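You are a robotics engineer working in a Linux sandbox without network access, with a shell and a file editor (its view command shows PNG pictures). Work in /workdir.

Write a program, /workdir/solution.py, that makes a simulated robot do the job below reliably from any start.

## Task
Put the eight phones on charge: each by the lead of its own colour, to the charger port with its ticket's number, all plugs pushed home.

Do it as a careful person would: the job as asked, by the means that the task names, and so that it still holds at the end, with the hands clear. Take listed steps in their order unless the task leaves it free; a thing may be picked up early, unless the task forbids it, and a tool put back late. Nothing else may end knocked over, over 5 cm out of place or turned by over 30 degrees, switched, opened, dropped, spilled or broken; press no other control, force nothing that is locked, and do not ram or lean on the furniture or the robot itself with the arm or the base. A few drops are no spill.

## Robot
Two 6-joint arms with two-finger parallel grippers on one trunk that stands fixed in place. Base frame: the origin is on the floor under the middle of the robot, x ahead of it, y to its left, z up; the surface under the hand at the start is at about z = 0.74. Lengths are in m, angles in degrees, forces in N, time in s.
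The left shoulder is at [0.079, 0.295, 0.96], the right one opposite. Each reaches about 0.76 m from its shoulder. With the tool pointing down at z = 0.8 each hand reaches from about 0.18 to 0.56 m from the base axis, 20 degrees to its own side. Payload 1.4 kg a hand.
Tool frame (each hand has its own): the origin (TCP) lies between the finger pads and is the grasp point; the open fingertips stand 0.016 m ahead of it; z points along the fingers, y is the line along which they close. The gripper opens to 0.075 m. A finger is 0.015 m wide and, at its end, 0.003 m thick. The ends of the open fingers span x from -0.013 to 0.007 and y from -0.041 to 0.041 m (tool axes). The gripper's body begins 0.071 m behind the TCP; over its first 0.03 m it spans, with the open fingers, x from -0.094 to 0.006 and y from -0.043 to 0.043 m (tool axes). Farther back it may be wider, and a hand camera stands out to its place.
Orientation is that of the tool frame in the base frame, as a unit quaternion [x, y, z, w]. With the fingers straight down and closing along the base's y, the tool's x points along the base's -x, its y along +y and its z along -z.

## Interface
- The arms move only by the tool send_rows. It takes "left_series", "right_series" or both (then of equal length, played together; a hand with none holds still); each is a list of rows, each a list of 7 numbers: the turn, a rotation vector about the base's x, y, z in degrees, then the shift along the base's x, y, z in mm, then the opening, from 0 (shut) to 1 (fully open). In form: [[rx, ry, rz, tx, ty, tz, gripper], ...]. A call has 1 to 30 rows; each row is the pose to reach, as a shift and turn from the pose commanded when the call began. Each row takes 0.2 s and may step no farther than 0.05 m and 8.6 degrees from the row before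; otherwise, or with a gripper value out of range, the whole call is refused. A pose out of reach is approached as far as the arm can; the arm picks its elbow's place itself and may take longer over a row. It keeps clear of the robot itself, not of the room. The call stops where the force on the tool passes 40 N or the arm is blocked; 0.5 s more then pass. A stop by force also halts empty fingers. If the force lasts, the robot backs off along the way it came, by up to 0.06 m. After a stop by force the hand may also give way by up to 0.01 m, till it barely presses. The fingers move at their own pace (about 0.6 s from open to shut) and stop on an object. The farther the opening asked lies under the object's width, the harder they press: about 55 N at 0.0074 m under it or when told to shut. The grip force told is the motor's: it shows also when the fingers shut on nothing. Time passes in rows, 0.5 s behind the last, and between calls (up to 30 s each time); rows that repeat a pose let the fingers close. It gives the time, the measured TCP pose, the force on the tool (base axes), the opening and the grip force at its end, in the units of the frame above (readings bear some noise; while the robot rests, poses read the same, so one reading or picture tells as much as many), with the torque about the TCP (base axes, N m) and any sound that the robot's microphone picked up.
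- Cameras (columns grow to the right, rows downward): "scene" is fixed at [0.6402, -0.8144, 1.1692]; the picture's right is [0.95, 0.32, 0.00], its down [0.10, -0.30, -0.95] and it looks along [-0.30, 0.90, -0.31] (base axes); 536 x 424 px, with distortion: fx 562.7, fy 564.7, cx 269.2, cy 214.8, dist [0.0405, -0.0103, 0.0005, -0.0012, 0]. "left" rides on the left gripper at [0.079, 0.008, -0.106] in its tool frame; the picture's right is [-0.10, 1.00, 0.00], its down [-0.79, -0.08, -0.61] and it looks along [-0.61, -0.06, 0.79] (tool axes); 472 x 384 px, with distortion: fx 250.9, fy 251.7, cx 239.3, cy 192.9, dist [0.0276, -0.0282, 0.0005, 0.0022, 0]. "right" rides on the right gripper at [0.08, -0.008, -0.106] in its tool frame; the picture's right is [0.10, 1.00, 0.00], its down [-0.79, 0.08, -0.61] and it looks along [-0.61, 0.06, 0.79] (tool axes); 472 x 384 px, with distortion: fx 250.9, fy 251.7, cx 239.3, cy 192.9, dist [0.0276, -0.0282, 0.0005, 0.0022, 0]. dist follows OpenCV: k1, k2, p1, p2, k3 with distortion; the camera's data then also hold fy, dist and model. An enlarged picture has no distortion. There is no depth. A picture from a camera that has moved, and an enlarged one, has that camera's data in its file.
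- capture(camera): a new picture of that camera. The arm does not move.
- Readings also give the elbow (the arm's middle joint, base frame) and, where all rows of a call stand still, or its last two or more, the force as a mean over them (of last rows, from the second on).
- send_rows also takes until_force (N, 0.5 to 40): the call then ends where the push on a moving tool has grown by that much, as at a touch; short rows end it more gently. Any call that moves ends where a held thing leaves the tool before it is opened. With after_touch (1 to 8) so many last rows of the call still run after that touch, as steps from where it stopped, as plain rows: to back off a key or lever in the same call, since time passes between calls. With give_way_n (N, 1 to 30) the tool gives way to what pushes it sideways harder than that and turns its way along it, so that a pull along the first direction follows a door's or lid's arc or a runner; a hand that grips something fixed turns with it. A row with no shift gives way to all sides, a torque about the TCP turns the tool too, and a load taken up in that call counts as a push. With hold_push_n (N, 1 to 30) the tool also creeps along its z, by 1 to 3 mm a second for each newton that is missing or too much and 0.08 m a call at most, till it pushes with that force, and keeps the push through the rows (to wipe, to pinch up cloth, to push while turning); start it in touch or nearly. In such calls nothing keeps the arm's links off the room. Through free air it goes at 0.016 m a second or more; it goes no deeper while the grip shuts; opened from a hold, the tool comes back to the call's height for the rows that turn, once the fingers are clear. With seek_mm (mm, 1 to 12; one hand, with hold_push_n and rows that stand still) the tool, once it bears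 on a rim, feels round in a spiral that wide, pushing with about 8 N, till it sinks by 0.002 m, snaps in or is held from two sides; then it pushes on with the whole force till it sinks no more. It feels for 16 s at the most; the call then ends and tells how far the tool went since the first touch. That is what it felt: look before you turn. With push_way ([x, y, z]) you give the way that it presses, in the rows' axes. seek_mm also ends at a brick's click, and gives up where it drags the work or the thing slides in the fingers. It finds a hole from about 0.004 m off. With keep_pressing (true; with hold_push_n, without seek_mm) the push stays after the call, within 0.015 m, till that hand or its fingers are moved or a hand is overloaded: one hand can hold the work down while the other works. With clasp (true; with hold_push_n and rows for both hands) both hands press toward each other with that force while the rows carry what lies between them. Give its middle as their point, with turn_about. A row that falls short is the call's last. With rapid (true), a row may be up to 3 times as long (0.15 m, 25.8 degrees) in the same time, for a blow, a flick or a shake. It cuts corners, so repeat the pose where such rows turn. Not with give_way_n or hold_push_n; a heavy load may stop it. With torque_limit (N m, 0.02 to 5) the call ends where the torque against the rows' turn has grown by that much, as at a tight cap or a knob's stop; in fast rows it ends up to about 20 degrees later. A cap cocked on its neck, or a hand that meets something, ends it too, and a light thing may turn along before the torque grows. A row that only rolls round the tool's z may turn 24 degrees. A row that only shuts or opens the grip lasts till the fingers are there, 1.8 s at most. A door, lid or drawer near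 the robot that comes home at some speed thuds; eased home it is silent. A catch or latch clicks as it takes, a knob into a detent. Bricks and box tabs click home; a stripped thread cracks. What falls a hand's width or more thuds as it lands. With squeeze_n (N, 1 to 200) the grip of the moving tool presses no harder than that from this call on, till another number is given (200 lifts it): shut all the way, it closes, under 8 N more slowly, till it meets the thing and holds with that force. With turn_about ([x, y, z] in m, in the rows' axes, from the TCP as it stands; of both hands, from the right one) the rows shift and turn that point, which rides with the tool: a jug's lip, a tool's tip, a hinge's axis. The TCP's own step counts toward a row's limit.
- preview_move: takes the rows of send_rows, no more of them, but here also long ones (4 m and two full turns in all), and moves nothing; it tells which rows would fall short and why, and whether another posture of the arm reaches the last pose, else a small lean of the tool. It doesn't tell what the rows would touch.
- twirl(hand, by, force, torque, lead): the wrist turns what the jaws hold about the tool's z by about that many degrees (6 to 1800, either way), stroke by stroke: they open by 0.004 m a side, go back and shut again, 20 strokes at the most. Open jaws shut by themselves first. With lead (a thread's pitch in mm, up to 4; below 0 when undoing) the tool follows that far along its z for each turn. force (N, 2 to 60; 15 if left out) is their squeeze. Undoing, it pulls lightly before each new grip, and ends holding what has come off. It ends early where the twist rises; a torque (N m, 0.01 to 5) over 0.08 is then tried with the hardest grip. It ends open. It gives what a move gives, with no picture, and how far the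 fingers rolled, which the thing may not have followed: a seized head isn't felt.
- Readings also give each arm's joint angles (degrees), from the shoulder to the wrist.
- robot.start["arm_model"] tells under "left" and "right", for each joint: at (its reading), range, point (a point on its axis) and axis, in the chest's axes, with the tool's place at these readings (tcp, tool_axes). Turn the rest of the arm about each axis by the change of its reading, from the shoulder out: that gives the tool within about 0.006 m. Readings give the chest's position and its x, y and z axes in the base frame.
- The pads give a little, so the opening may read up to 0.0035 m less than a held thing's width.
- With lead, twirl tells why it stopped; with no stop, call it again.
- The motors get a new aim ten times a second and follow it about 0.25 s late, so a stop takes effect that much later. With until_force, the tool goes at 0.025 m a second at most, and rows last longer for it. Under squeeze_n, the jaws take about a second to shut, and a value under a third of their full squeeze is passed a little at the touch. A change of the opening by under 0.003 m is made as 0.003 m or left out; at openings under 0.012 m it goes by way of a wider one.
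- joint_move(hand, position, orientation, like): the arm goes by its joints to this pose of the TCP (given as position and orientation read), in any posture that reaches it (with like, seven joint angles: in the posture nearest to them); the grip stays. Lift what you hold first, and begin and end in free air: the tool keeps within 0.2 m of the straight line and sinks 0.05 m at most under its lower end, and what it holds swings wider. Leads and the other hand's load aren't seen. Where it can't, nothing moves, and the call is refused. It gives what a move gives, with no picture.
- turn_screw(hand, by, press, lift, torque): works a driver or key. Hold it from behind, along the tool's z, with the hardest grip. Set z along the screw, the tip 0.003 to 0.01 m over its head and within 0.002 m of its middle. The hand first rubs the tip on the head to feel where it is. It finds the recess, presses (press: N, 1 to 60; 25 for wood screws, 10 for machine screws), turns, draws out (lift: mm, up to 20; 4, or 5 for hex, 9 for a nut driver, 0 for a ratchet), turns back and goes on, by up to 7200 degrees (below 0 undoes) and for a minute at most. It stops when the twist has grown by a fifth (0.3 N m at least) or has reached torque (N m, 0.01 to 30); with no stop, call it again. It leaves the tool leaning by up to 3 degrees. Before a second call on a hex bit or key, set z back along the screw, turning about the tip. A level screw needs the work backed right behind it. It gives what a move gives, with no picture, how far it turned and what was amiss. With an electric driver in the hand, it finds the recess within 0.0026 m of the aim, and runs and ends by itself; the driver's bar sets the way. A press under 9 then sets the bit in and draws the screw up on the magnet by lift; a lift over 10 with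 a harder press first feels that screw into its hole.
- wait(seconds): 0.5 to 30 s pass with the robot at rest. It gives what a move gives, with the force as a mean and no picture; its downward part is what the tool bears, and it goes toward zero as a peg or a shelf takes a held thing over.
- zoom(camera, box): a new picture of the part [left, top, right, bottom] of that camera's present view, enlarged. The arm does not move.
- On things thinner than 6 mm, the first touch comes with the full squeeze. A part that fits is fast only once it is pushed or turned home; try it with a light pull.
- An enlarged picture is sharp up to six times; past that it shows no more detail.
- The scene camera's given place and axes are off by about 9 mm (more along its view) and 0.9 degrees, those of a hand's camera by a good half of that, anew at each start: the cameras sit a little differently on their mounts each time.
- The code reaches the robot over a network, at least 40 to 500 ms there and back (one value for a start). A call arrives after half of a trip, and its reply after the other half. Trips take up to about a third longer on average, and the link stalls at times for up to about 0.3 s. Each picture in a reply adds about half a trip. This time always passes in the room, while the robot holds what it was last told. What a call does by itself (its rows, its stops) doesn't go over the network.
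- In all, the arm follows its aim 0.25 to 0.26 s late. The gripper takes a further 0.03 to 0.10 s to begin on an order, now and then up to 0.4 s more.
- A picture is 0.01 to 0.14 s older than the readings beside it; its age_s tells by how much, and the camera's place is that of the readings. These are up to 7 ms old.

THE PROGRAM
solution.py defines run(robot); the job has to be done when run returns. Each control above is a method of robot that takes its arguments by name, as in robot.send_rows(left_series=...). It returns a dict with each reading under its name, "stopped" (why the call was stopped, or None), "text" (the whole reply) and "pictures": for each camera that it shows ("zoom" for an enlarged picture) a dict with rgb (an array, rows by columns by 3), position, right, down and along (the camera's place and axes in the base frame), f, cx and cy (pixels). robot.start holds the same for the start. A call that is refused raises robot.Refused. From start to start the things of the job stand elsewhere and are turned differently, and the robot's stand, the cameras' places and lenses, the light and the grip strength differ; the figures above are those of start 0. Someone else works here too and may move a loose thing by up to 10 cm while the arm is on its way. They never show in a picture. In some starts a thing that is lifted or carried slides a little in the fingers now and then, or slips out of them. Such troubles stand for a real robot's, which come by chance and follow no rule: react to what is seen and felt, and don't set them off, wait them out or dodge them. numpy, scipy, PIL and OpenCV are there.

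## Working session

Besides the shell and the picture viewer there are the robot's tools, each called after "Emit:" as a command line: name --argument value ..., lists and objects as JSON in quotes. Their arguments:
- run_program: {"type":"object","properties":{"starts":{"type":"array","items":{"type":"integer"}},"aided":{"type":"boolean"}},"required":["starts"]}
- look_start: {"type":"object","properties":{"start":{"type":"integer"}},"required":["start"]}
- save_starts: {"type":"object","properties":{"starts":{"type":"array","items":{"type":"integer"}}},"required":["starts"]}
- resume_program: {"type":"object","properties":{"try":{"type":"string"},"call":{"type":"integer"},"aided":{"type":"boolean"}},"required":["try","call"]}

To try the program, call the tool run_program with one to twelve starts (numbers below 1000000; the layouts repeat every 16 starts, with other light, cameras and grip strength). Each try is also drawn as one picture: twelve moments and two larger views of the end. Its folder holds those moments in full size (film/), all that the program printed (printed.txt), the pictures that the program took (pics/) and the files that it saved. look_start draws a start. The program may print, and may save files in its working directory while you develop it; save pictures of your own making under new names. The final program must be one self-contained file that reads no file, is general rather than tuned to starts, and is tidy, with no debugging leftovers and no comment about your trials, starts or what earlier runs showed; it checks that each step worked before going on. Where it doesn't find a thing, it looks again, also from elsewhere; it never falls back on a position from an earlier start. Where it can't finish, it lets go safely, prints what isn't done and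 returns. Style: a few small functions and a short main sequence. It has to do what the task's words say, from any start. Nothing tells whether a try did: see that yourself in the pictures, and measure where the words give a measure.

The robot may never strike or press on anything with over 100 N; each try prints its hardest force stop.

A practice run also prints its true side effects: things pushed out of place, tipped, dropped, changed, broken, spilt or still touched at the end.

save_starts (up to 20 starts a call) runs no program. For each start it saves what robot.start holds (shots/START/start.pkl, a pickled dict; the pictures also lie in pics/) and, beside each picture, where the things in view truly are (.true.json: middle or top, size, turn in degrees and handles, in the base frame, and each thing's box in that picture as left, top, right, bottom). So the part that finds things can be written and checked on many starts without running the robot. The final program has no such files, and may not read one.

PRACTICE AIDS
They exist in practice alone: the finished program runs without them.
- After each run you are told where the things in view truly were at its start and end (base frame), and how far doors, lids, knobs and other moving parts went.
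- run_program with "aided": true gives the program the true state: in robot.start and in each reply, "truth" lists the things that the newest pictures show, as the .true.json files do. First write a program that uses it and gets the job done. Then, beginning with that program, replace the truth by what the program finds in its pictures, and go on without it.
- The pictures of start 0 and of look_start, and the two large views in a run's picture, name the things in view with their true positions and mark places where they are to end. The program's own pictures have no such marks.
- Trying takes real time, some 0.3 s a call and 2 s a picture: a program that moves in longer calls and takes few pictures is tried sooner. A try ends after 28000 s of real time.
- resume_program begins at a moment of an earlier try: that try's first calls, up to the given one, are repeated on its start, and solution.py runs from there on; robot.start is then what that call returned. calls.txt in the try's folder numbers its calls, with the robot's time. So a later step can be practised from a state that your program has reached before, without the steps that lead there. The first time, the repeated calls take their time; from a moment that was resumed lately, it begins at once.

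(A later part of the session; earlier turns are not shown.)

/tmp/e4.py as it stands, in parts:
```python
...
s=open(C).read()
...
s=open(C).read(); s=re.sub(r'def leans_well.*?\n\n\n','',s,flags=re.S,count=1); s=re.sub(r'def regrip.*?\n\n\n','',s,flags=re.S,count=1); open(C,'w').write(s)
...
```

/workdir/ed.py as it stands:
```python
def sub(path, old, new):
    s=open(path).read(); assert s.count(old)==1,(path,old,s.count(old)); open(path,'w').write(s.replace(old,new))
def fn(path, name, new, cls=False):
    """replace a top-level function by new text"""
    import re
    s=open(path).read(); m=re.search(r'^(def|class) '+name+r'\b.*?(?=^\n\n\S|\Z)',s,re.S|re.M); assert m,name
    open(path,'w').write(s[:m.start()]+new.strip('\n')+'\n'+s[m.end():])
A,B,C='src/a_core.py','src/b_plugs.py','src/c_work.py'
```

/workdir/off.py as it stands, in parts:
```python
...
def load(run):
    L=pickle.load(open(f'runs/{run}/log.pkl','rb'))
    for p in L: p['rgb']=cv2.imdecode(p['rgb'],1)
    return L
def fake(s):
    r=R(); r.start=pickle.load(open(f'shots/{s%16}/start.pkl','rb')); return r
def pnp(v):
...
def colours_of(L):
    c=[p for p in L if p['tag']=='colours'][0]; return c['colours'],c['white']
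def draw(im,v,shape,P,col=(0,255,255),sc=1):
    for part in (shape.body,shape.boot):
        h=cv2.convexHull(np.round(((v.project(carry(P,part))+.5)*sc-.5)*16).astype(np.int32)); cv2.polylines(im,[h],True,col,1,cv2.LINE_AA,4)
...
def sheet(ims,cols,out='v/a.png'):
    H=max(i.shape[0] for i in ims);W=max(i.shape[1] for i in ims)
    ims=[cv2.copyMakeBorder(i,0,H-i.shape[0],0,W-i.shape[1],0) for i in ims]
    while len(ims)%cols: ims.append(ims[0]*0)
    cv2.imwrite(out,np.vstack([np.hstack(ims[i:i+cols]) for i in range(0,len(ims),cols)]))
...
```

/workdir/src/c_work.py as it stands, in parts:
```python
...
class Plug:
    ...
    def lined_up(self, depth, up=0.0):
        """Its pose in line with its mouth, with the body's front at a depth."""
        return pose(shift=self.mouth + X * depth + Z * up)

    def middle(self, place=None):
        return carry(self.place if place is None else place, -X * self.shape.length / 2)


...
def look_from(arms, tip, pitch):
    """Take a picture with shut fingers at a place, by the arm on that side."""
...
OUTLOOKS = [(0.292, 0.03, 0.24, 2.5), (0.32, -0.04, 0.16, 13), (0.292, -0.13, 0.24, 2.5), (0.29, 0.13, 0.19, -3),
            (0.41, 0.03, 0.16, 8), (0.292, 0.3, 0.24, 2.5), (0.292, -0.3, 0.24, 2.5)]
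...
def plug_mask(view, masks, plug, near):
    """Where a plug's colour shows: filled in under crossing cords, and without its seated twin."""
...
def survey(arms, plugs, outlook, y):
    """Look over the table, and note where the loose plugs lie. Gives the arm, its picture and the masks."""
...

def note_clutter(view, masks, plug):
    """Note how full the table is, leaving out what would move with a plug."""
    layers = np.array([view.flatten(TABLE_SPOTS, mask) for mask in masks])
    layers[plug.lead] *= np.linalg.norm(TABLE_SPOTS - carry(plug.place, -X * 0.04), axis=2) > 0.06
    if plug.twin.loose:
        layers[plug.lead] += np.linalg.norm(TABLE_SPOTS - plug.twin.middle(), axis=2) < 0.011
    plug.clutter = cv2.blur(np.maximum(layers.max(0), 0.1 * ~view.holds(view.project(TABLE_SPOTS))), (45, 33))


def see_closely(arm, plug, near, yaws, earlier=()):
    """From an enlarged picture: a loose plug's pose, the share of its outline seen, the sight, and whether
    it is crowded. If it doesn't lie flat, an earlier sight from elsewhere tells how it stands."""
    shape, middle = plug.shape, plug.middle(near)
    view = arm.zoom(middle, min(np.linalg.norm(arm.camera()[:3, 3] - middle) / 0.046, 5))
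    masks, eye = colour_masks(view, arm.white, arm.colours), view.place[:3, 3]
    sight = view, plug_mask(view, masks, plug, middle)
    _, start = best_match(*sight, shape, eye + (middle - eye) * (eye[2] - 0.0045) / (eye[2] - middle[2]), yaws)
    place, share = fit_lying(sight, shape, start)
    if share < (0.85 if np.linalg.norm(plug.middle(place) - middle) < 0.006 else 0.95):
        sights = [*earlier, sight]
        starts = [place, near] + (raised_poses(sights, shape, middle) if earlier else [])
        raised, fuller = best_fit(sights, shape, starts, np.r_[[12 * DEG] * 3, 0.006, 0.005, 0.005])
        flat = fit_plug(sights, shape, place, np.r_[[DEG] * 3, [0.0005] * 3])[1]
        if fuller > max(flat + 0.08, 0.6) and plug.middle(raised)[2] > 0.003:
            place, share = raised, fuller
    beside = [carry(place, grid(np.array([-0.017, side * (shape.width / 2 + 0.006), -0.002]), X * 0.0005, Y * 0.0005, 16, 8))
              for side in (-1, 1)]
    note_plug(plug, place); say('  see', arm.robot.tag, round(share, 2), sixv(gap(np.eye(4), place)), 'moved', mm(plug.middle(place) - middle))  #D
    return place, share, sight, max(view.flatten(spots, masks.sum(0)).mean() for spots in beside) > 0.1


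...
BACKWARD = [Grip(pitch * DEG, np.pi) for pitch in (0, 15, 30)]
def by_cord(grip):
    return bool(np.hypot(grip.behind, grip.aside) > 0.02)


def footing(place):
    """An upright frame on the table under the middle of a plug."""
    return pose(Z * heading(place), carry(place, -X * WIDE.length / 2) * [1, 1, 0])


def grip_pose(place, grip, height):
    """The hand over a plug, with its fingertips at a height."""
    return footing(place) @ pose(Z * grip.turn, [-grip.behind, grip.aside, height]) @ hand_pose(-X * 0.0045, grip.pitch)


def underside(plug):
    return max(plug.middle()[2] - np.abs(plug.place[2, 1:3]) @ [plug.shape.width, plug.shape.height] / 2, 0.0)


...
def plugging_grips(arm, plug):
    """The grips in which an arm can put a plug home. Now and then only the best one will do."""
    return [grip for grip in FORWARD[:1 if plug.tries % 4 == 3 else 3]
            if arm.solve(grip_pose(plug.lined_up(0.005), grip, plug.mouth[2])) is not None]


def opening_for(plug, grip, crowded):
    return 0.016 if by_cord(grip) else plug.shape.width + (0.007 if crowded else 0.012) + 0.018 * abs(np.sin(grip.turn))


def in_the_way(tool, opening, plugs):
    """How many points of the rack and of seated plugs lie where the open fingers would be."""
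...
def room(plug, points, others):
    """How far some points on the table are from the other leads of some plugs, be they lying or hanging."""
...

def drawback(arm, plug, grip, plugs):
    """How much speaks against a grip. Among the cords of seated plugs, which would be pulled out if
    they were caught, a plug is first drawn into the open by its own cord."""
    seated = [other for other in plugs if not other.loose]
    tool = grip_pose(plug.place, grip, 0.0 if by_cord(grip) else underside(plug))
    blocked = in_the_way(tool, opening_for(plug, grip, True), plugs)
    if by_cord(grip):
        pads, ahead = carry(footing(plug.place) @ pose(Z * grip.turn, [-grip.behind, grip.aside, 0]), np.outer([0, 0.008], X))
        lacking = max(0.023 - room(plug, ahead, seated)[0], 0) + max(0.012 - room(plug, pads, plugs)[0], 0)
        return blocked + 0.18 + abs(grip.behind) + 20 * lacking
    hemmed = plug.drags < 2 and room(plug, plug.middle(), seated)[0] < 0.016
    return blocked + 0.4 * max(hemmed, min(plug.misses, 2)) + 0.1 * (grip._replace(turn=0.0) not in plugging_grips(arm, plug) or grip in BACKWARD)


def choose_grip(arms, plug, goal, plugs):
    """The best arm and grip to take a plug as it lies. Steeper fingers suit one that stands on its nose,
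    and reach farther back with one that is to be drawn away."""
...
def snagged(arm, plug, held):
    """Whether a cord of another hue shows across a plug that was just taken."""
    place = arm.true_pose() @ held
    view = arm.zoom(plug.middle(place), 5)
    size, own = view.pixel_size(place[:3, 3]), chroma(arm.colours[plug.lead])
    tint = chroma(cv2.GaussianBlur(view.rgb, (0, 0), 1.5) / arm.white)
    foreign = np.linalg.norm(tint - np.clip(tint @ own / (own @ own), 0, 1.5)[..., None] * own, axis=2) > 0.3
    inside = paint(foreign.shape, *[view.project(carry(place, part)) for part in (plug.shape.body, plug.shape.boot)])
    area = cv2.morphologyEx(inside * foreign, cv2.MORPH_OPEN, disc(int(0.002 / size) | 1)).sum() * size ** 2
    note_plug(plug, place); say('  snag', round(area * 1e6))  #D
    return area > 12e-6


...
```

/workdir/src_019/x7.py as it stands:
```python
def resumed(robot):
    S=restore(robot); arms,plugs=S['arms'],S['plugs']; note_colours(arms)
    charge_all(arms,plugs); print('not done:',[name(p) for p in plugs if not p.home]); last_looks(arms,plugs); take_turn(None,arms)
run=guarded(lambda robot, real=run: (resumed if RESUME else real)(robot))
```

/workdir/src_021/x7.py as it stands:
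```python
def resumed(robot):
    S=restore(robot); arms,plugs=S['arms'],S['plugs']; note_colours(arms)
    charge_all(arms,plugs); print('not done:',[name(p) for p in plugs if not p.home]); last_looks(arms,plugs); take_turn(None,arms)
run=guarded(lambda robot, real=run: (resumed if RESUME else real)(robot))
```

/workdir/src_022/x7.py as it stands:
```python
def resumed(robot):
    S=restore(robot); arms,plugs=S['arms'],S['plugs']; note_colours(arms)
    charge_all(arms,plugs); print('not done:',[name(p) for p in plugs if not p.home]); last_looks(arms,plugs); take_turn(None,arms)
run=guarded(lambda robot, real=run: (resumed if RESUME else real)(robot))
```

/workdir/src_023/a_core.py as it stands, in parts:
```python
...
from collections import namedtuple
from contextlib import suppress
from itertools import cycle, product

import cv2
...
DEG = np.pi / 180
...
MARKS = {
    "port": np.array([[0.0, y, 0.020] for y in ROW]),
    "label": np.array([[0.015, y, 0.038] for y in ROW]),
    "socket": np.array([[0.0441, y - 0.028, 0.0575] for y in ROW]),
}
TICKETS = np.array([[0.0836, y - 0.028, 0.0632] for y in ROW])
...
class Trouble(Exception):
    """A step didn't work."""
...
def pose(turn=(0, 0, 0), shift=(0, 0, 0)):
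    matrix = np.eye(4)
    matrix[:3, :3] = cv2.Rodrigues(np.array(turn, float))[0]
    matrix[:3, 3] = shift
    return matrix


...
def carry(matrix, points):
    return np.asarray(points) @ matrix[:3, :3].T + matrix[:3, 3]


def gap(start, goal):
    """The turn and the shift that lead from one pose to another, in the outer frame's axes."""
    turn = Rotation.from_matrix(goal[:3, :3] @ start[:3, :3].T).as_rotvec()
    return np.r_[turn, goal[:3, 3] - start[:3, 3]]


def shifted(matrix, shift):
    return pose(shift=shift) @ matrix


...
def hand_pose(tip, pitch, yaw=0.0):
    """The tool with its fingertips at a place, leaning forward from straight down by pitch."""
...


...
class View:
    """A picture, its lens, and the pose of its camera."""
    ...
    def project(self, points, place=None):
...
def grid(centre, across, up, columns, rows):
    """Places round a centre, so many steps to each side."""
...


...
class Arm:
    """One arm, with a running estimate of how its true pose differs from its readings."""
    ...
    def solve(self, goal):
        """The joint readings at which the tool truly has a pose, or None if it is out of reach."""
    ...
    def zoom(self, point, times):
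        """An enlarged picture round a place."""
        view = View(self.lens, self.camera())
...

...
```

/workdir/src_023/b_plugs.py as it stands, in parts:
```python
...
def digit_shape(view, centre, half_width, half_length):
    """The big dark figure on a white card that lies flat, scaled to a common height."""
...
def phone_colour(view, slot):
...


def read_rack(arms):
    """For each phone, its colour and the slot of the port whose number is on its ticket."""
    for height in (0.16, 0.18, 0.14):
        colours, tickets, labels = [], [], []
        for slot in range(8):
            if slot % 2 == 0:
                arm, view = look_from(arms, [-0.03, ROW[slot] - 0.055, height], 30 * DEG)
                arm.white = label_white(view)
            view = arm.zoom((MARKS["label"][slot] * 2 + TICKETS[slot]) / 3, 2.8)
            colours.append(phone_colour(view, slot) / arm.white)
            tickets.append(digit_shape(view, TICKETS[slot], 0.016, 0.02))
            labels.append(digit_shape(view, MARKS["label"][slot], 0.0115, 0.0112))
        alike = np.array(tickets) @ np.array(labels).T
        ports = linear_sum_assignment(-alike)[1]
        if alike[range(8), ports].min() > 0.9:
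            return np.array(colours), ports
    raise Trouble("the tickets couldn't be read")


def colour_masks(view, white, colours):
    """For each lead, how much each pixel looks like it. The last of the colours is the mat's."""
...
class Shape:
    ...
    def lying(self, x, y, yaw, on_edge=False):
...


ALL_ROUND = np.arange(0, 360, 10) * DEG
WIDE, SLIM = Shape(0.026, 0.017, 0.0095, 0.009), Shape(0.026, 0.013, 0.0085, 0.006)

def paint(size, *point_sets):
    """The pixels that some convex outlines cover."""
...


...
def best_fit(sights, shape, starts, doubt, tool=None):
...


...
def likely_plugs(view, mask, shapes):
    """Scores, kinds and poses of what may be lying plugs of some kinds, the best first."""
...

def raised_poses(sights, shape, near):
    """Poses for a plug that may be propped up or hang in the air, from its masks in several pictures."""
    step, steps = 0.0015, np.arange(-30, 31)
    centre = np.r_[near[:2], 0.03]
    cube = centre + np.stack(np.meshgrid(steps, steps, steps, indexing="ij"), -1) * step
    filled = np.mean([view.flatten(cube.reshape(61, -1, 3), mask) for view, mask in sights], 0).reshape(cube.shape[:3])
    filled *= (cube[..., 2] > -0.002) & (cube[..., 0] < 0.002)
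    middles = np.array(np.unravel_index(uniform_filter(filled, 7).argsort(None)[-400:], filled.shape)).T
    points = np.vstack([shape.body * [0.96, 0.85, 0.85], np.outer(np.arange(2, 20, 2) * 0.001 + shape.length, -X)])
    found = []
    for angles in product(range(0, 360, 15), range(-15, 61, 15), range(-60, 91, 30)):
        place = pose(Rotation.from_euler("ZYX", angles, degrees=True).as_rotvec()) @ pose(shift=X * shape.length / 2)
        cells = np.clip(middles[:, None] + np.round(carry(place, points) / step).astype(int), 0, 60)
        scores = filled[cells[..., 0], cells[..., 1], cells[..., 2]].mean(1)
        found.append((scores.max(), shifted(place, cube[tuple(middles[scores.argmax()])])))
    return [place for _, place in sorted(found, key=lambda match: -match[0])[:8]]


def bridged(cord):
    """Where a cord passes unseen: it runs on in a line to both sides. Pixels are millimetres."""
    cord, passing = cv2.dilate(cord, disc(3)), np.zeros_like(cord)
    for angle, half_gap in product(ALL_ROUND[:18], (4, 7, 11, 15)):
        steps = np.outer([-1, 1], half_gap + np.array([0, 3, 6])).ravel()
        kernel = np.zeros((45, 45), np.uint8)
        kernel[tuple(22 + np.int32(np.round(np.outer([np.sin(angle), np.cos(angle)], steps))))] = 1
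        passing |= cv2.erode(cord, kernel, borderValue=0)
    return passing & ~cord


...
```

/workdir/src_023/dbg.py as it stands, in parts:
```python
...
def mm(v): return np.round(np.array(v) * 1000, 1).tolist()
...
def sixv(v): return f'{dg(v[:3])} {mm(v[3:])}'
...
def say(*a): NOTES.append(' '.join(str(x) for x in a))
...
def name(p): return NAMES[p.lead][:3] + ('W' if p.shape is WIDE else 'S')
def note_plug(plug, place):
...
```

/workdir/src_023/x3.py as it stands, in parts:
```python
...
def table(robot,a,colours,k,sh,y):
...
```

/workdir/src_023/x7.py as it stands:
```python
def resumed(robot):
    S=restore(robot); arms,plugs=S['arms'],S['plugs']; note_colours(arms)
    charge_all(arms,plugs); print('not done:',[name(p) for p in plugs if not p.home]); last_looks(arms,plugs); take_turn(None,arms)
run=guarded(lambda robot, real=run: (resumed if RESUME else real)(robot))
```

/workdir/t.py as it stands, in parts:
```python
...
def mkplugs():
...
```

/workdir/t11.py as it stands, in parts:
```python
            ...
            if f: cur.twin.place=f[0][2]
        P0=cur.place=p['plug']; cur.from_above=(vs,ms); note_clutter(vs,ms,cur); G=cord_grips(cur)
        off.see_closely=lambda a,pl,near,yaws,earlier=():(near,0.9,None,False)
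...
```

```bash
cd /workdir && cp -r src src_025 && python3 - <<'E'
from ed import *
sub(B,"""            view = arm.zoom((MARKS["label"][slot] * 2 + TICKETS[slot]) / 3, 2.8)
            colours.append(phone_colour(view, slot) / arm.white)
            tickets.append(digit_shape(view, TICKETS[slot], 0.016, 0.02))
            labels.append(digit_shape(view, MARKS["label"][slot], 0.0115, 0.0112))
""","""            close = arm.zoom((MARKS["label"][slot] * 2 + TICKETS[slot]) / 3, 2.8)
            colours.append((phone_colour(view, slot) + phone_colour(close, slot)) / 2 / arm.white)
            tickets.append(digit_shape(close, TICKETS[slot], 0.016, 0.02))
            labels.append(digit_shape(close, MARKS["label"][slot], 0.0115, 0.0112))
""")
sub(C,"(own @ own), 0, 1.5)","(own @ own), 0, 2.5)")
sub(B,"""    filled *= (cube[..., 2] > -0.002) & (cube[..., 0] < 0.002)
""","""    filled *= (cube[..., 2] > -0.002) & (cube[..., 0] < np.where(cube[..., 2] > 0.039, 0.044, 0.002))
""")
sub(B,"range(-15, 61, 15), range(-60, 91, 30)","range(-30, 61, 15), range(-60, 91, 30)")
sub(B,'''def raised_poses(''','''PROPPED = np.r_[[12 * DEG] * 3, 0.006, 0.005, 0.005]  # The doubt about such a pose.


def raised_poses(''') if 0 else None
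sub(B,"""WIDE, SLIM = Shape""","""ANY_WAY = np.r_[[12 * DEG] * 3, 0.006, 0.005, 0.005]  # The doubt about a plug that may not lie flat.
WIDE, SLIM = Shape""")
sub(C,"best_fit(sights, shape, starts, np.r_[[12 * DEG] * 3, 0.006, 0.005, 0.005])","best_fit(sights, shape, starts, ANY_WAY)")
fn(C,'search','''
def see_on_charger(arms, plug):
    """Look from two sides for a plug that has popped out of its phone and lies on top of the charger."""
    near, sights = plug.mouth - X * 0.03, []
    for aside in (0.045, -0.045):
        arm, _ = look_from(arms, [-0.035, near[1] + aside, 0.13], 15 * DEG)
        view = arm.zoom(near, 2.5)
        sights.append((view, plug_mask(view, colour_masks(view, arm.white, arm.colours), plug, near)))
    place, share = best_fit(sights, plug.shape, raised_poses(sights, plug.shape, near), ANY_WAY)
    note_plug(plug, place); say('  see rack', round(share, 2), sixv(gap(np.eye(4), place)), 'moved', mm(X * 0))  #D
    return share, place, sights[-1]


def finds(arms, plug, plugs):
    """Look for a plug from ever more places, first where it is thought to lie; doubtful finds are enlarged.

    Gives for each find its score, its pose, the sight of it, and the picture of the table round it."""
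    guess = plug.middle()
    for outlook in OUTLOOKS:
        arms[0].robot.tag = 'table'  #D
        arm, view, masks = survey(arms, plugs, outlook, guess[1])
        mask = plug_mask(view, masks, plug, guess)
        found = likely_plugs(view, mask, [end.shape for end in (plug, plug.twin) if end.loose])
        for score, _, place in [find for find in found if find[1] is plug.shape][:3]:
            note_plug(plug, place); say(' search', round(float(score), 2), sixv(gap(np.eye(4), place))); arm.robot.tag = 'check'  #D
            sight = view, mask
            if score < 0.8 or plug.tries:
                place, score, sight, _ = see_closely(arm, plug, place, ALL_ROUND)
            yield score, place, sight, (view, masks)
    if plug.shape is SLIM:
        arms[0].robot.tag = 'rack'  #D
        yield (*see_on_charger(arms, plug), survey(arms, plugs, OUTLOOKS[0], plug.mouth[1])[1:])


def search(arms, plug, plugs):
    """Note where a plug lies, by the first clear find or else the best one."""
    best = None
    for find in finds(arms, plug, plugs):
        if find[0] > (best[0] if best else 0.4):
            best = find
        if find[0] > 0.6:
            break
    if best is None:
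        plug.place = plug.shape.lying(-0.1, plug.lane, 0)
        raise Trouble("it wasn't found")
    _, plug.place, plug.sight, plug.from_above = best
    note_clutter(plug)
''')
sub(C,'''def note_clutter(view, masks, plug):
    """Note how full the table is, leaving out what would move with a plug."""
''','''def note_clutter(plug):
    """Note how full the table is, leaving out what would move with a plug."""
    view, masks = plug.from_above
''')
fn(C,'drawback','''
def drawback(arm, plug, grip, plugs):
    """How much speaks against a grip. Among the cords of seated plugs, which would be pulled out if
    they were caught, a plug is first drawn into the open by its own cord."""
    seated = [other for other in plugs if not other.loose]
    loops = [other for other in seated if not other.twin.loose]
    tool = grip_pose(plug.place, grip, 0.0 if by_cord(grip) else underside(plug))
    blocked = in_the_way(tool, opening_for(plug, grip, True), plugs)
    if by_cord(grip):
        pads, ahead = carry(footing(plug.place) @ pose(Z * grip.turn, [-grip.behind, grip.aside, 0]), np.outer([0, 0.008], X))
        lacking = max(0.023 - room(plug, ahead, loops)[0], 0) + max(0.012 - room(plug, pads, plugs)[0], 0)
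        return blocked + 0.18 + abs(grip.behind) + 20 * lacking
    hemmed = sum(room(plug, plug.middle(), others)[0] < 0.016 for others in (seated, loops) if plug.drags < 2)
    awkward = grip._replace(turn=0.0) not in plugging_grips(arm, plug)
    return blocked + 0.4 * max(hemmed, min(plug.misses, 2)) + 0.1 * (awkward or grip in BACKWARD)
''')
E
sed -i 's/note_clutter(vs,ms,cur)/note_clutter(cur)/' t11.py; cat res.py; python3 - <<'E'
from off import *
from t import mkplugs
import time
L=load('025_start111'); C,W=colours_of(L); P={name(p):p for p in mkplugs()}; p=P['whiS']; p.twin.home=True; p.twin.place=p.twin.lined_up(0)
ims=[]
S=[q for q in L if q['tag']=='inspect' and 419<q['n']<450 and not q.get('box')]
print([(q['n'],round(q['place'][1,3],3)) for q in S])
Z_=[q for q in L if q['tag']=='inspect' and 419<q['n']<450 and q.get('lead')==3 and not q['wide']]
sights=[]
for q in [Z_[0],[s for s in S if -0.12<s['place'][1,3]<-0.07][0]]:
    v=View(q,q['place']); 
    if not q.get('box'): pnp(v)
    sights.append((v,plug_mask(v,colour_masks(v,W[q['side']],C),p,p.mouth)))
t=time.time(); place,share=best_fit(sights,SLIM,raised_poses(sights,SLIM,p.mouth-X*0.03),ANY_WAY); print(share,sixv(gap(np.eye(4),place)),time.time()-t)
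for v,m in sights:
    im=v.rgb[...,::-1].astype(np.uint8).copy(); draw(im,v,SLIM,place,(255,0,255)); ims.append(im[::-1,::-1].copy())
sheet(ims,2)
E
```

```text
import sys,pickle,base64,zlib
S=pickle.load(open(f'runs/{sys.argv[1]}/saved.pkl','rb')); n=int(sys.argv[2])
open('solution.py','a').write('\nRESUME = %r\n'%base64.b64encode(zlib.compress(pickle.dumps((n,S[n][1])))))
[(433, np.float64(0.243)), (439, np.float64(0.078)), (445, np.float64(-0.099)), (449, np.float64(-0.265))]
0.24793388429752067 [67.0, 81.9, 63.3] [21.5, 21.4, 85.5] 0.8155069351196289
```

View /workdir/v/a.png

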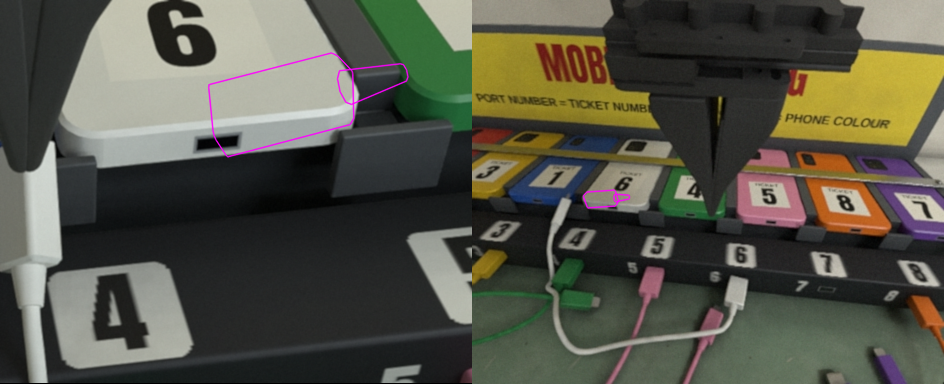

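```bash
cd /workdir && python3 - <<'E'
from ed import *
sub(B,"(cube[..., 0] < np.where(cube[..., 2] > 0.039, 0.044, 0.002))","(cube[..., 0] < 0.002)")
sub(B,"range(-30, 61, 15), range(-60, 91, 30)","range(-15, 61, 15), range(-60, 91, 30)")
sub(A,"from contextlib import suppress\n","from contextlib import suppress\nfrom copy import copy\n")
sub(B,"def bridged(cord):",'''def poses_on_charger(view, mask, shape):
    """Poses for a plug on top of the charger, from a picture taken as if that were the table."""
    for label in MARKS["label"]:
        patch = paint(mask.shape, view.project(grid(label, Y * 0.015, X * 0.0135, 1, 1).reshape(-1, 3)))
        mask = mask * (1 - patch * ((mask * patch).sum() > 0.5 * patch.sum()))
    lowered = copy(view)
    for lift in np.array([[0.032, 0, height] for height in (0.038, 0.048, 0.058)]):
        lowered.place = shifted(view.place, -lift)
        yield from [shifted(place, lift) for _, _, place in likely_plugs(lowered, mask, [shape])]


def bridged(cord):''')
fn(C,'see_on_charger','''
def see_on_charger(arms, plug):
    """Look from two sides for a plug that has popped out of its phone and lies on top of the charger."""
    near, sights, starts = plug.mouth - X * 0.03, [], [plug.lined_up(-0.012)]
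    for aside in (0.025, -0.025):
        arm, _ = look_from(arms, [0.0, near[1] + aside, 0.17], 20 * DEG)
        view = arm.zoom(near, 2)
        sights.append((view, plug_mask(view, colour_masks(view, arm.white, arm.colours), plug, near)))
        starts += poses_on_charger(*sights[-1], plug.shape)
    place, share = best_fit(sights, plug.shape, starts, ANY_WAY)
    note_plug(plug, place); say('  see rack', round(share, 2), sixv(gap(np.eye(4), place)), 'moved', mm(X * 0))  #D
    return share, place, sights[-1]
''')
E
python3 - <<'E'
from off import *
from t import mkplugs
import time
from copy import copy
L=load('025_start111'); C,W=colours_of(L); P={name(p):p for p in mkplugs()}; p=P['whiS']; p.twin.home=True; p.twin.place=p.twin.lined_up(0)
sights=[];starts=[]
for q in [q for q in L if q.get('n') in (445,494,512)]:
    v=View(q,q['place']); pnp(v)
    sights.append((v,plug_mask(v,colour_masks(v,W[q['side']],C),p,p.mouth))); s=list(poses_on_charger(*sights[-1],SLIM)); starts+=s; print(q['n'],[mm(x[:3,3]) for x in s])
place,share=best_fit(sights,SLIM,starts,ANY_WAY); print(share,sixv(gap(np.eye(4),place)))
import t11 if 0 else None
E
python3 - <<'E'
import pickle
S=pickle.load(open('/workdir/runs/025_start111/saved.pkl','rb')); print(sorted(S))
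E
```

```text
[44, 73, 104, 136, 153, 170, 201, 233, 245, 276, 310, 348, 382, 450, 471, 484, 529, 562, 606, 640, 680, 713, 748, 760, 792, 834, 872, 908, 946, 983, 1018, 1056, 1096, 1136, 1149, 1212, 1225, 1261, 1273]  File "<stdin>", line 11
    import t11 if 0 else None
               ^^
SyntaxError: invalid syntax
```

```bash
cd /workdir && python3 - <<'E'
from off import *
from t import mkplugs
from copy import copy
L=load('025_start111'); C,W=colours_of(L); P={name(p):p for p in mkplugs()}; p=P['whiS']; p.twin.home=True; p.twin.place=p.twin.lined_up(0)
sights=[];starts=[]
for q in [q for q in L if q.get('n') in (445,494,512)]:
    v=View(q,q['place']); pnp(v)
    sights.append((v,plug_mask(v,colour_masks(v,W[q['side']],C),p,p.mouth))); s=list(poses_on_charger(*sights[-1],SLIM)); starts+=s; print(q['n'],[mm(x[:3,3]) for x in s])
place,share=best_fit(sights,SLIM,starts+[p.lined_up(-0.012)],ANY_WAY); print(share,sixv(gap(np.eye(4),place)))
for ry in (0.089,0.189):
  for rx in (0.467,0.517):
    arms=[Arm(fake(111),s) for s in('left','right')]
    for a in arms: a.state[a.RACK][1:3]=rx,ry
    print([int(arms[int(y+ry<=0)].solve(hand_pose([0,y,0.17],20*DEG)) is not None) for y in (0.285,0.1,-0.1,-0.2,-0.34)],end=' ')
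E
python3 t11.py 025_start100 | cut -c1-500; ./mk.sh src/x7.py && python3 res.py 025_start111 484
```

```text
445 [[39.2, 74.3, 42.2], [39.2, 68.3, 52.3], [38.2, 62.3, 62.2]]
494 [[38.0, 63.8, 42.2], [37.0, 60.8, 52.3], [37.0, 57.8, 62.2], [42.3, -15.0, 62.2], [42.3, 38.6, 62.2]]
512 [[40.0, 59.9, 42.2], [-55.6, -101.3, 44.5], [40.0, 59.9, 52.3], [39.0, 58.9, 62.2]]
0.8988095238095238 [-52.3, -22.7, -14.0] [39.4, 59.0, 64.0]
[1, 1, 1, 1, 1] [1, 1, 0, 1, 1] [1, 1, 1, 1, 1] [1, 1, 1, 0, 1] 025_start100 189pinS 30/0/2 r49.5T it wasn't taken cleanly | 465purS 21/0/2 r44.1!
Traceback (most recent call last):
  File "/workdir/t11.py", line 54, in <module>
    sheet(ims[:28],7)
    ~~~~~^^^^^^^^^^^^
  File "/workdir/off.py", line 26, in sheet
    H=max(i.shape[0] for i in ims);W=max(i.shape[1] for i in ims)
ValueError: max() iterable argument is empty
```

```bash
cd /workdir; ls; wc -l src/*.py solution.py; cat mk.sh; cat res.py
```

```text
ba.py
ba2.py
base.py
cal.pkl
ed.py
ev_held.py
geo.py
kin.py
lay.py
lm.py
m.py
mk.sh
mock.py
mont.py
off.py
pics
res.py
runs
shots
solution.py
src
src_012
src_014
src_016
src_017
src_019
src_021
src_022
src_023
src_025
start0
summ.py
t.py
t10.py
t11.py
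t12.py
t13.py
t14.py
t15.py
t2.py
t3.py
t4.py
t5.py
t6.py
t7.py
t8.py
t9.py
v
   423 src/a_core.py
   297 src/b_plugs.py
   772 src/c_work.py
    93 src/dbg.py
    17 src/x1.py
    39 src/x2.py
   103 src/x3.py
    21 src/x4.py
    18 src/x5.py
    13 src/x6.py
     4 src/x7.py
     9 src/x8.py
  1591 solution.py
  3400 total
#!/bin/sh
cat src/a_core.py src/b_plugs.py $(ls src/c_*.py 2>/dev/null) src/dbg.py "$@" > solution.py && python3 -c "import solution"
import sys,pickle,base64,zlib
S=pickle.load(open(f'runs/{sys.argv[1]}/saved.pkl','rb')); n=int(sys.argv[2])
open('solution.py','a').write('\nRESUME = %r\n'%base64.b64encode(zlib.compress(pickle.dumps((n,S[n][1])))))
```

```bash
cd /workdir; cat src/a_core.py
```

```text
"""Put eight phones on charge.

All places are in the rack's frame: the origin lies on the table under the middle of the charger's
front, x runs into the rack, y along it to the left, z up. Each hand camera finds its own place
from the ports and labels, and each arm learns from that how far its readings are off.
"""
from collections import namedtuple
from contextlib import suppress
from copy import copy
from itertools import cycle, product

import cv2
import numpy as np
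from scipy.ndimage import uniform_filter
from scipy.optimize import linear_sum_assignment
from scipy.spatial.transform import Rotation

X, Y, Z = np.eye(3)
DEG = np.pi / 180
TABLE = 0.74

# The rack, slot by slot from the left.
SPACING = 0.082
ROW = (3.5 - np.arange(8)) * SPACING
MARKS = {
    "port": np.array([[0.0, y, 0.020] for y in ROW]),
    "label": np.array([[0.015, y, 0.038] for y in ROW]),
    "socket": np.array([[0.0441, y - 0.028, 0.0575] for y in ROW]),
}
TICKETS = np.array([[0.0836, y - 0.028, 0.0632] for y in ROW])

# The rear corner of the fingertips, in the tool's frame.
TIP = np.array([0.006, 0.0, 0.016])
OPENING = 0.075


class Trouble(Exception):
    """A step didn't work."""


# ---------------------------------------------------------------- geometry

def pose(turn=(0, 0, 0), shift=(0, 0, 0)):
    matrix = np.eye(4)
    matrix[:3, :3] = cv2.Rodrigues(np.array(turn, float))[0]
    matrix[:3, 3] = shift
    return matrix


def inverse(matrix):
    return np.linalg.inv(matrix)


def carry(matrix, points):
    return np.asarray(points) @ matrix[:3, :3].T + matrix[:3, 3]


def gap(start, goal):
    """The turn and the shift that lead from one pose to another, in the outer frame's axes."""
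    turn = Rotation.from_matrix(goal[:3, :3] @ start[:3, :3].T).as_rotvec()
    return np.r_[turn, goal[:3, 3] - start[:3, 3]]


def shifted(matrix, shift):
    return pose(shift=shift) @ matrix


def line(start, goal, speed, turning=7.5 * DEG):
    """The poses that lead to a goal in even steps."""
    way = gap(start, goal)
    count = int(max(np.linalg.norm(way[:3]) / turning, np.linalg.norm(way[3:]) / speed)) + 1
    return [pose(way[:3] * part, start[:3, 3] + way[3:] * part) @ shifted(start, -start[:3, 3])
            for part in np.arange(1, count + 1) / count]


def hand_pose(tip, pitch, yaw=0.0):
    """The tool with its fingertips at a place, leaning forward from straight down by pitch."""
    return pose(Z * yaw, tip) @ pose(Y * (np.pi - pitch)) @ pose(shift=-TIP)


def hand_yaw(tool):
    return np.arctan2(-tool[0, 1], tool[1, 1])


def refine(mean, cov, misfit, start=None, scales=(30, 10, 4, 2, 2)):
    """The likeliest state and its covariance, from a prior and misfits in units of their noise."""
    state = np.array(mean if start is None else start, float)
    prior = info = np.linalg.inv(cov)
    for scale in scales:
        miss = misfit(state)
        slope = np.array([misfit(state + step) - miss for step in np.eye(len(state)) * 1e-6]).T * 1e6
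        weight = 1 / (1 + (miss / scale) ** 2)
        info = prior + slope.T @ (weight[:, None] * slope)
        state -= np.linalg.solve(info, slope.T @ (weight * miss) + prior @ (state - mean))
    return state, np.linalg.inv(info)


def disc(size):
    return cv2.getStructuringElement(cv2.MORPH_ELLIPSE, (size, size))


def peak_offset(before, at, after):
    return (before - after) / (2 * np.minimum(before - 2 * at + after, -1e-9))


# ---------------------------------------------------------------- pictures

class View:
    """A picture, its lens, and the pose of its camera."""

    def __init__(self, picture, place):
        self.rgb = picture["rgb"].astype(np.float32)
        self.focal = np.array([picture["f"], picture.get("fy", picture["f"])], float)
        self.centre = np.array([picture["cx"], picture["cy"]]) - 0.5
        self.dist = np.array(picture.get("dist", np.zeros(5)), float)
        self.place = place

    def project(self, points, place=None):
        local = carry(inverse(self.place if place is None else place), points)
        x, y = np.moveaxis(local[..., :2] / np.maximum(local[..., 2:], 1e-3), -1, 0)
        k1, k2, p1, p2, k3 = self.dist
        r2 = np.minimum(x * x + y * y, 2.0)
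        grow = 1 + r2 * (k1 + r2 * (k2 + r2 * k3))
        u = x * grow + 2 * p1 * x * y + p2 * (r2 + 2 * x * x)
        v = y * grow + 2 * p2 * x * y + p1 * (r2 + 2 * y * y)
        return np.stack([u, v], -1) * self.focal + self.centre

    def holds(self, pixels, margin=0):
        size = np.array(self.rgb.shape[1::-1])
        return np.all((pixels >= margin) & (pixels <= size - 1 - margin), axis=-1)

    def pixel_size(self, point):
        return max(carry(inverse(self.place), point)[2], 1e-3) / self.focal[0]

    def sample(self, pixels, image=None):
        return cv2.remap(self.rgb if image is None else image, pixels.astype(np.float32), None,
                         cv2.INTER_LINEAR)

    def flatten(self, points, image=None):
        """What the picture shows at a grid of places."""
        return self.sample(self.project(points), image)


def grid(centre, across, up, columns, rows):
    """Places round a centre, so many steps to each side."""
    a, b = np.meshgrid(np.arange(-columns, columns + 1), np.arange(-rows, rows + 1))
    return centre + a[..., None] * across + b[..., None] * up


def mark_pattern(kind, step):
    """How a mark of the rack looks, the part of it that counts, and its upright direction."""
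    half, up = {"port": ((0.010, 0.0057), Z), "socket": ((0.0072, 0.0035), Z),
                "label": ((0.019, 0.0148), X)}[kind]
    spots = np.abs(grid(0, X * step, Y * step, int(half[0] / step), int(half[1] / step)))

    def box(width, height):
        inside = np.clip((np.array([width, height]) / 2 - spots[..., :2]) / step + 0.5, 0, 1)
        return inside.prod(-1).astype(np.float32)

    if kind == "port":
        return box(0.0145, 0.0069) - 1.15 * box(0.013, 0.0053), box(1, 1), up
    if kind == "socket":
        return -box(0.0088, 0.0034), box(1, 1), up
    return box(0.0277, 0.0248), 1 - np.ceil(box(0.016, 0.023)), up


def mark_scores(view, kind, centre, reach):
    """Places within reach (across, up) of a centre, and how like a mark the picture is at each."""
    size = view.pixel_size(centre)
    step = max(size / 2, 0.0004 if kind == "label" else 0.00015, min(reach) / 60)
    pattern, mask, up = mark_pattern(kind, step)
    tall = step / np.linalg.norm(view.project(centre + up * step) - view.project(centre))
    pattern = cv2.GaussianBlur(pattern, (0, 0), 0.7 * size / step, sigmaY=min(0.7 * tall / step, 8))
    columns, rows = (np.array(reach) / step).astype(int) + 1
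    spots = grid(centre, Y * step, up * step, columns + pattern.shape[1] // 2, rows + pattern.shape[0] // 2)
    flat = view.flatten(spots)
    flat = flat.max(2) if kind == "socket" else flat.mean(2)
    scores = cv2.matchTemplate(flat, pattern, cv2.TM_CCOEFF_NORMED, mask=mask)
    scores[~(np.abs(scores) <= 1)] = 0
    return grid(centre, Y * step, up * step, columns, rows), scores


def find_mark(view, kind, centre, reach):
    """The pixel of a mark that should lie within reach of a place, or None."""
    if not view.holds(view.project(centre), 4) or view.pixel_size(centre) * view.focal[0] < 0.05:
        return None
    spots, scores = mark_scores(view, kind, centre, (reach, reach))
    i, j = np.unravel_index(scores.argmax(), scores.shape)
    if scores[i, j] < 0.84 or not (0 < i < len(scores) - 1 and 0 < j < len(scores[0]) - 1):
        return None
    return view.project(spots[i, j] + (spots[i, j + 1] - spots[i, j]) * peak_offset(*scores[i, j - 1:j + 2])
                        + (spots[i + 1, j] - spots[i, j]) * peak_offset(*scores[i - 1:i + 2, j]))


def find_fingertip(view, pixel, reach):
    """The end of a dark finger near a pixel, against the mat. Fingers point up the picture."""
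    corner = np.maximum(pixel - reach, 0).astype(int)
    window = cv2.GaussianBlur(view.rgb, (0, 0), 1.0)[corner[1]:int(pixel[1]) + reach, corner[0]:int(pixel[0]) + reach]
    mat = np.median(view.rgb[:int(pixel[1])], axis=(0, 1))
    relative = window / mat
    grey = relative[..., 1] < 0.955 * relative[..., ::2].mean(2)
    dark = grey & (relative[..., 1] < 0.8) & (np.ptp(window, axis=2) < 0.3 * window.max(2))
    parts = cv2.connectedComponents(cv2.morphologyEx(dark.astype(np.uint8), cv2.MORPH_OPEN, disc(5)))[1]
    rows, columns = np.nonzero(parts == np.bincount(parts[-1], minlength=2)[1:].argmax() + 1)
    if not len(rows) or rows.min() == 0:
        return None
    end = rows <= rows.min() + 2
    return corner + [columns[end].mean(), rows[end].mean() - 1.5]


# ---------------------------------------------------------------- the arms

class Arm:
    """One arm, with a running estimate of how its true pose differs from its readings."""

    JOINTS = [0, 1, 3, 4, 5, 6]
    # The estimate: joint offsets, sag under gravity, the camera's mount, the rack's place, play.
    OFFSET, SAG, MOUNT, RACK, PLAY = slice(0, 6), slice(6, 9), slice(9, 15), slice(15, 19), slice(19, 25)
    PLAY_SIZE = np.r_[[0.25 * DEG] * 3, [0.001] * 3]
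    DOUBT = np.r_[[0.01 * DEG, 0.7 * DEG, 0.7 * DEG, 3.5 * DEG, 2 * DEG, 3.5 * DEG], [0.02, 0.03, 0.06],
                  [0.7 * DEG] * 3, [0.005, 0.005, 0.009], [4 * DEG, 0.05, 0.05, 0.004], PLAY_SIZE]

    def __init__(self, robot, side):
        self.robot, self.side, self.sign = robot, side, 1 if side == "left" else -1
        start, model = robot.start, robot.start["arm_model"][side]
        self.axes = np.array(model["axis"])[self.JOINTS]
        self.axes /= np.linalg.norm(self.axes, axis=1, keepdims=True)
        self.points = np.array(model["point"])[self.JOINTS]
        self.home = np.array(model["at"])[self.JOINTS] * DEG
        self.limits = np.array(model["range"])[self.JOINTS] * DEG
        self.chest = pose(shift=start["chest position"])
        self.tool = pose(Rotation.from_matrix(np.array(model["tool_axes"]).T).as_rotvec(), model["tcp"])
        self.lens = start["pictures"][side]
        turn = Rotation.from_matrix(np.array([self.lens[k] for k in ("right", "down", "along")]).T)
        self.mount = inverse(self.chest @ self.tool) @ pose(turn.as_rotvec(), self.lens["position"])
        self.state, self.cov = np.zeros(25), np.diag(self.DOUBT ** 2)
        self.state[self.RACK] = [0, 0.52, 0.1, TABLE]
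        self.joints, self.reply, self.opening = self.home, start, OPENING
        self.parked, self.heard, self.white, self.colours = False, set(), np.ones(3), None

    def call(self, control, **arguments):
        try:
            reply = getattr(self.robot, control)(**arguments)
        except self.robot.Refused as refusal:
            raise Trouble(str(refusal))
        self.heard |= {sound for sound in ("snap", "pop") if sound in reply["text"]}
        return reply

    def chain(self, joints):
        """The tool's pose in the base frame, and each joint's axis and a point on it."""
        link, axes, points = self.chest, [], []
        for axis, point, angle in zip(self.axes, self.points, joints - self.home):
            axes.append(link[:3, :3] @ axis)
            points.append(carry(link, point))
            turn = pose(axis * angle)
            turn[:3, 3] = point - turn[:3, :3] @ point
            link = link @ turn
        return link @ self.tool, np.array(axes), np.array(points)

    def levers(self, joints):
        tool, axes, points = self.chain(joints)
        weight = (tool[:3, 3] + points[5]) / 2
        return (np.cross(weight - points[1:4], -Z) * axes[1:4]).sum(1) - [0.35, 0.25, 0.0]

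    def base(self, state=None):
        """The robot's base frame, seen from the rack."""
        rack = (self.state if state is None else state)[self.RACK]
        return inverse(pose(Z * rack[0], rack[1:]))

    def true_pose(self, joints=None, state=None, levers=None):
        joints = self.joints if joints is None else joints
        state = self.state if state is None else state
        levers = self.levers(joints) if levers is None else levers
        bent = joints + state[self.OFFSET] + np.r_[0, state[self.SAG] * levers, 0, 0]
        return self.base(state) @ self.chain(bent)[0] @ pose(*state[self.PLAY].reshape(2, 3))

    def camera_on_tool(self, state=None):
        return self.mount @ pose(*(self.state if state is None else state)[self.MOUNT].reshape(2, 3))

    def camera(self):
        return self.true_pose() @ self.camera_on_tool()

    def solve(self, goal):
        """The joint readings at which the tool truly has a pose, or None if it is out of reach."""
        joints = np.array([0, 30, 100, 30, 90, 0]) * DEG
        for _ in range(30):
            miss = gap(self.true_pose(joints), goal)
            if np.abs(miss).max() < 2e-5:
                inside = (joints > self.limits[:, 0] + 3 * DEG) & (joints < self.limits[:, 1] - 3 * DEG)
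                return joints if inside.all() and joints[2] > 28 * DEG else None
            tool, axes, points = self.chain(joints)
            turn = self.base()[:3, :3].T
            slope = np.hstack([axes @ turn, np.cross(axes, tool[:3, 3] - points) @ turn]).T
            step = np.linalg.solve(slope.T @ slope + 1e-6 * np.eye(6), slope.T @ miss)
            joints = joints + step / max(1, np.abs(step).max() / 0.4)
        return None

    def note(self, reply):
        """Take in new readings. The farther the arm went, the less is known of its play."""
        joints = np.array(reply[self.side + "_joint angles"])[self.JOINTS] * DEG
        keep = np.ones(25)
        keep[self.PLAY] = 0.85 * np.exp(-np.abs(joints - self.joints).max() / (25 * DEG))
        self.state = self.state * keep
        self.cov = self.cov * np.outer(keep, keep) + np.diag((1 - keep ** 2) * self.DOUBT ** 2)
        self.joints, self.reply = joints, reply

    def reading(self, name):
        return np.array(self.reply[f"{self.side}_{name}"])

    def play(self, way):
        """Go from the first of some poses, in the readings' terms, through the others: one a row."""
        for first in range(0, len(way) - 1, 30):
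            steps = [gap(way[first], goal) for goal in way[first + 1:first + 31]]
            rows = [np.r_[step[:3] / DEG, step[3:] * 1000, self.opening / OPENING].round(4).tolist() for step in steps]
            self.note(self.call("send_rows", **{self.side + "_series": rows}))
            if self.reply["stopped"]:
                raise Trouble(self.reply["stopped"])

    def reach(self, goal):
        joints = self.solve(goal)
        if joints is None:
            raise Trouble("out of reach")
        return joints

    def move(self, *goals, speed=0.035, rest=1):
        """Go through true poses in straight lines."""
        way = [self.chain(self.joints)[0]]
        for goal in goals:
            way += line(way[-1], self.chain(self.reach(goal))[0], speed)
        self.play(way + way[-1:] * rest)

    def set_opening(self, width):
        self.opening = width
        self.play([np.eye(4)] * 2)

    def let_go(self):
        """If the fingers are down among the cords, open them a little and draw them straight up."""
        height = 0.1 - carry(self.true_pose(), TIP)[2]
        if height > 0.005:
            self.set_opening(self.opening or float(self.reading("width")) + 0.012)
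            now = self.chain(self.joints)[0]
            self.play([now] + line(now, shifted(now, Z * (height + 0.005)), 0.02))

    def learn(self, view, points, pixels, noise):
        """Correct the estimate so that known places fall on their pixels."""
        levers = self.levers(self.joints)

        def misfit(state):
            place = self.true_pose(state=state, levers=levers) @ self.camera_on_tool(state)
            return (view.project(points, place) - pixels).ravel() / noise
        return refine(self.state, self.cov, misfit)

    def locate(self, view, doubts=(0.02,)):
        """Find the camera's place from the marks in its picture. Gives how many it found."""
        settled, found = (self.state, self.cov), []
        for reach, kinds in [(doubt, ["label"]) for doubt in (*doubts, 0.012)] + [(0.005, MARKS), (0.002, MARKS)]:
            marks = [(point, find_mark(view, kind, point, reach)) for kind in kinds for point in MARKS[kind]]
            found = [(point, pixel) for point, pixel in marks if pixel is not None]
            if found:
                self.state, self.cov = settled
                self.state, self.cov = self.learn(view, *map(np.array, zip(*found)), 0.2)
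                view.place = self.camera()
        return len(found)

    def capture(self):
        return View(self.call("capture", camera=self.side)["pictures"][self.side], self.camera())

    def look(self):
        view = self.capture()
        self.locate(view)
        return view

    def zoom(self, point, times):
        """An enlarged picture round a place."""
        view = View(self.lens, self.camera())
        size = np.array(view.rgb.shape[1::-1])
        corner = np.clip(view.project(point) - size / times / 2, 0, size - size / times)
        box = [int(value) for value in (*corner, *(corner + size / times))]
        return View(self.call("zoom", camera=self.side, box=box)["pictures"]["zoom"], view.place)

    def assume_rack(self, view, shift, state, cov):
        """Start afresh from an earlier estimate, with the rack moved along by a shift."""
        place = shifted(view.place, -shift)
        rack = self.state[self.RACK] + np.r_[0, self.base()[:3, :3].T @ shift]
        self.state, self.cov, view.place = state.copy(), cov, place
        self.state[self.RACK] = rack
        return self.locate(view, (0.038, 0.025))

    def find_rack(self):
        """Lock on to the label ahead, then count along the row to its end on this arm's side."""
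        state, cov = self.state.copy(), self.cov
        end, outward = MARKS["label"][0 if self.sign > 0 else -1], self.sign * SPACING * Y
        for x, y in ((0.33, 0.15), (0.30, 0.22), (0.28, 0.1), (0.36, 0.28), (0.25, 0.2)):
            self.state, self.cov = state.copy(), cov
            self.move(self.base() @ hand_pose([x, 0.1 + self.sign * y, 0.93], 35 * DEG))
            view = self.capture()
            ahead = np.r_[view.place[:2, 3] + [0.32, -self.sign * 0.03], end[2]]
            spots, scores = mark_scores(view, "label", ahead, (0.08, 0.16))
            shifts = spots[np.unravel_index(scores.argmax(), scores.shape)] - MARKS["label"]
            if self.assume_rack(view, min(shifts, key=np.linalg.norm), state, cov) < 5:
                continue
            last = max(n for n in range(-7, 8) if n == -7 or find_mark(view, "label", end + n * outward, 0.008) is not None)
            if view.holds(view.project(end + (last + 1) * outward), 12):
                if self.assume_rack(view, last * outward, state, cov) >= 6:
                    return view
        raise Trouble("the charger wasn't found")

    def find_fingers(self):
        """Find how the camera sits on the hand from where it sees the open fingertips."""
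        corners = TIP + np.outer([-1, 1], Y) * (self.reading("width") / 2 + 0.0023)
        view = self.zoom(carry(self.true_pose(), TIP), 2.0)
        expected = view.project(corners, self.camera_on_tool())
        pixels = [find_fingertip(view, pixel, 60) for pixel in expected]
        if any(pixel is None for pixel in pixels):
            return False

        def misfit(state):
            return (view.project(corners, self.camera_on_tool(state)) - pixels).ravel() / 0.8
        state, cov = refine(self.state, self.cov, misfit, scales=(1e3,) * 3)
        if np.abs(misfit(state)).max() > 3 or np.abs(state[self.MOUNT][3:]).max() > 0.03:
            return False
        self.state, self.cov = state, cov
        return True
```

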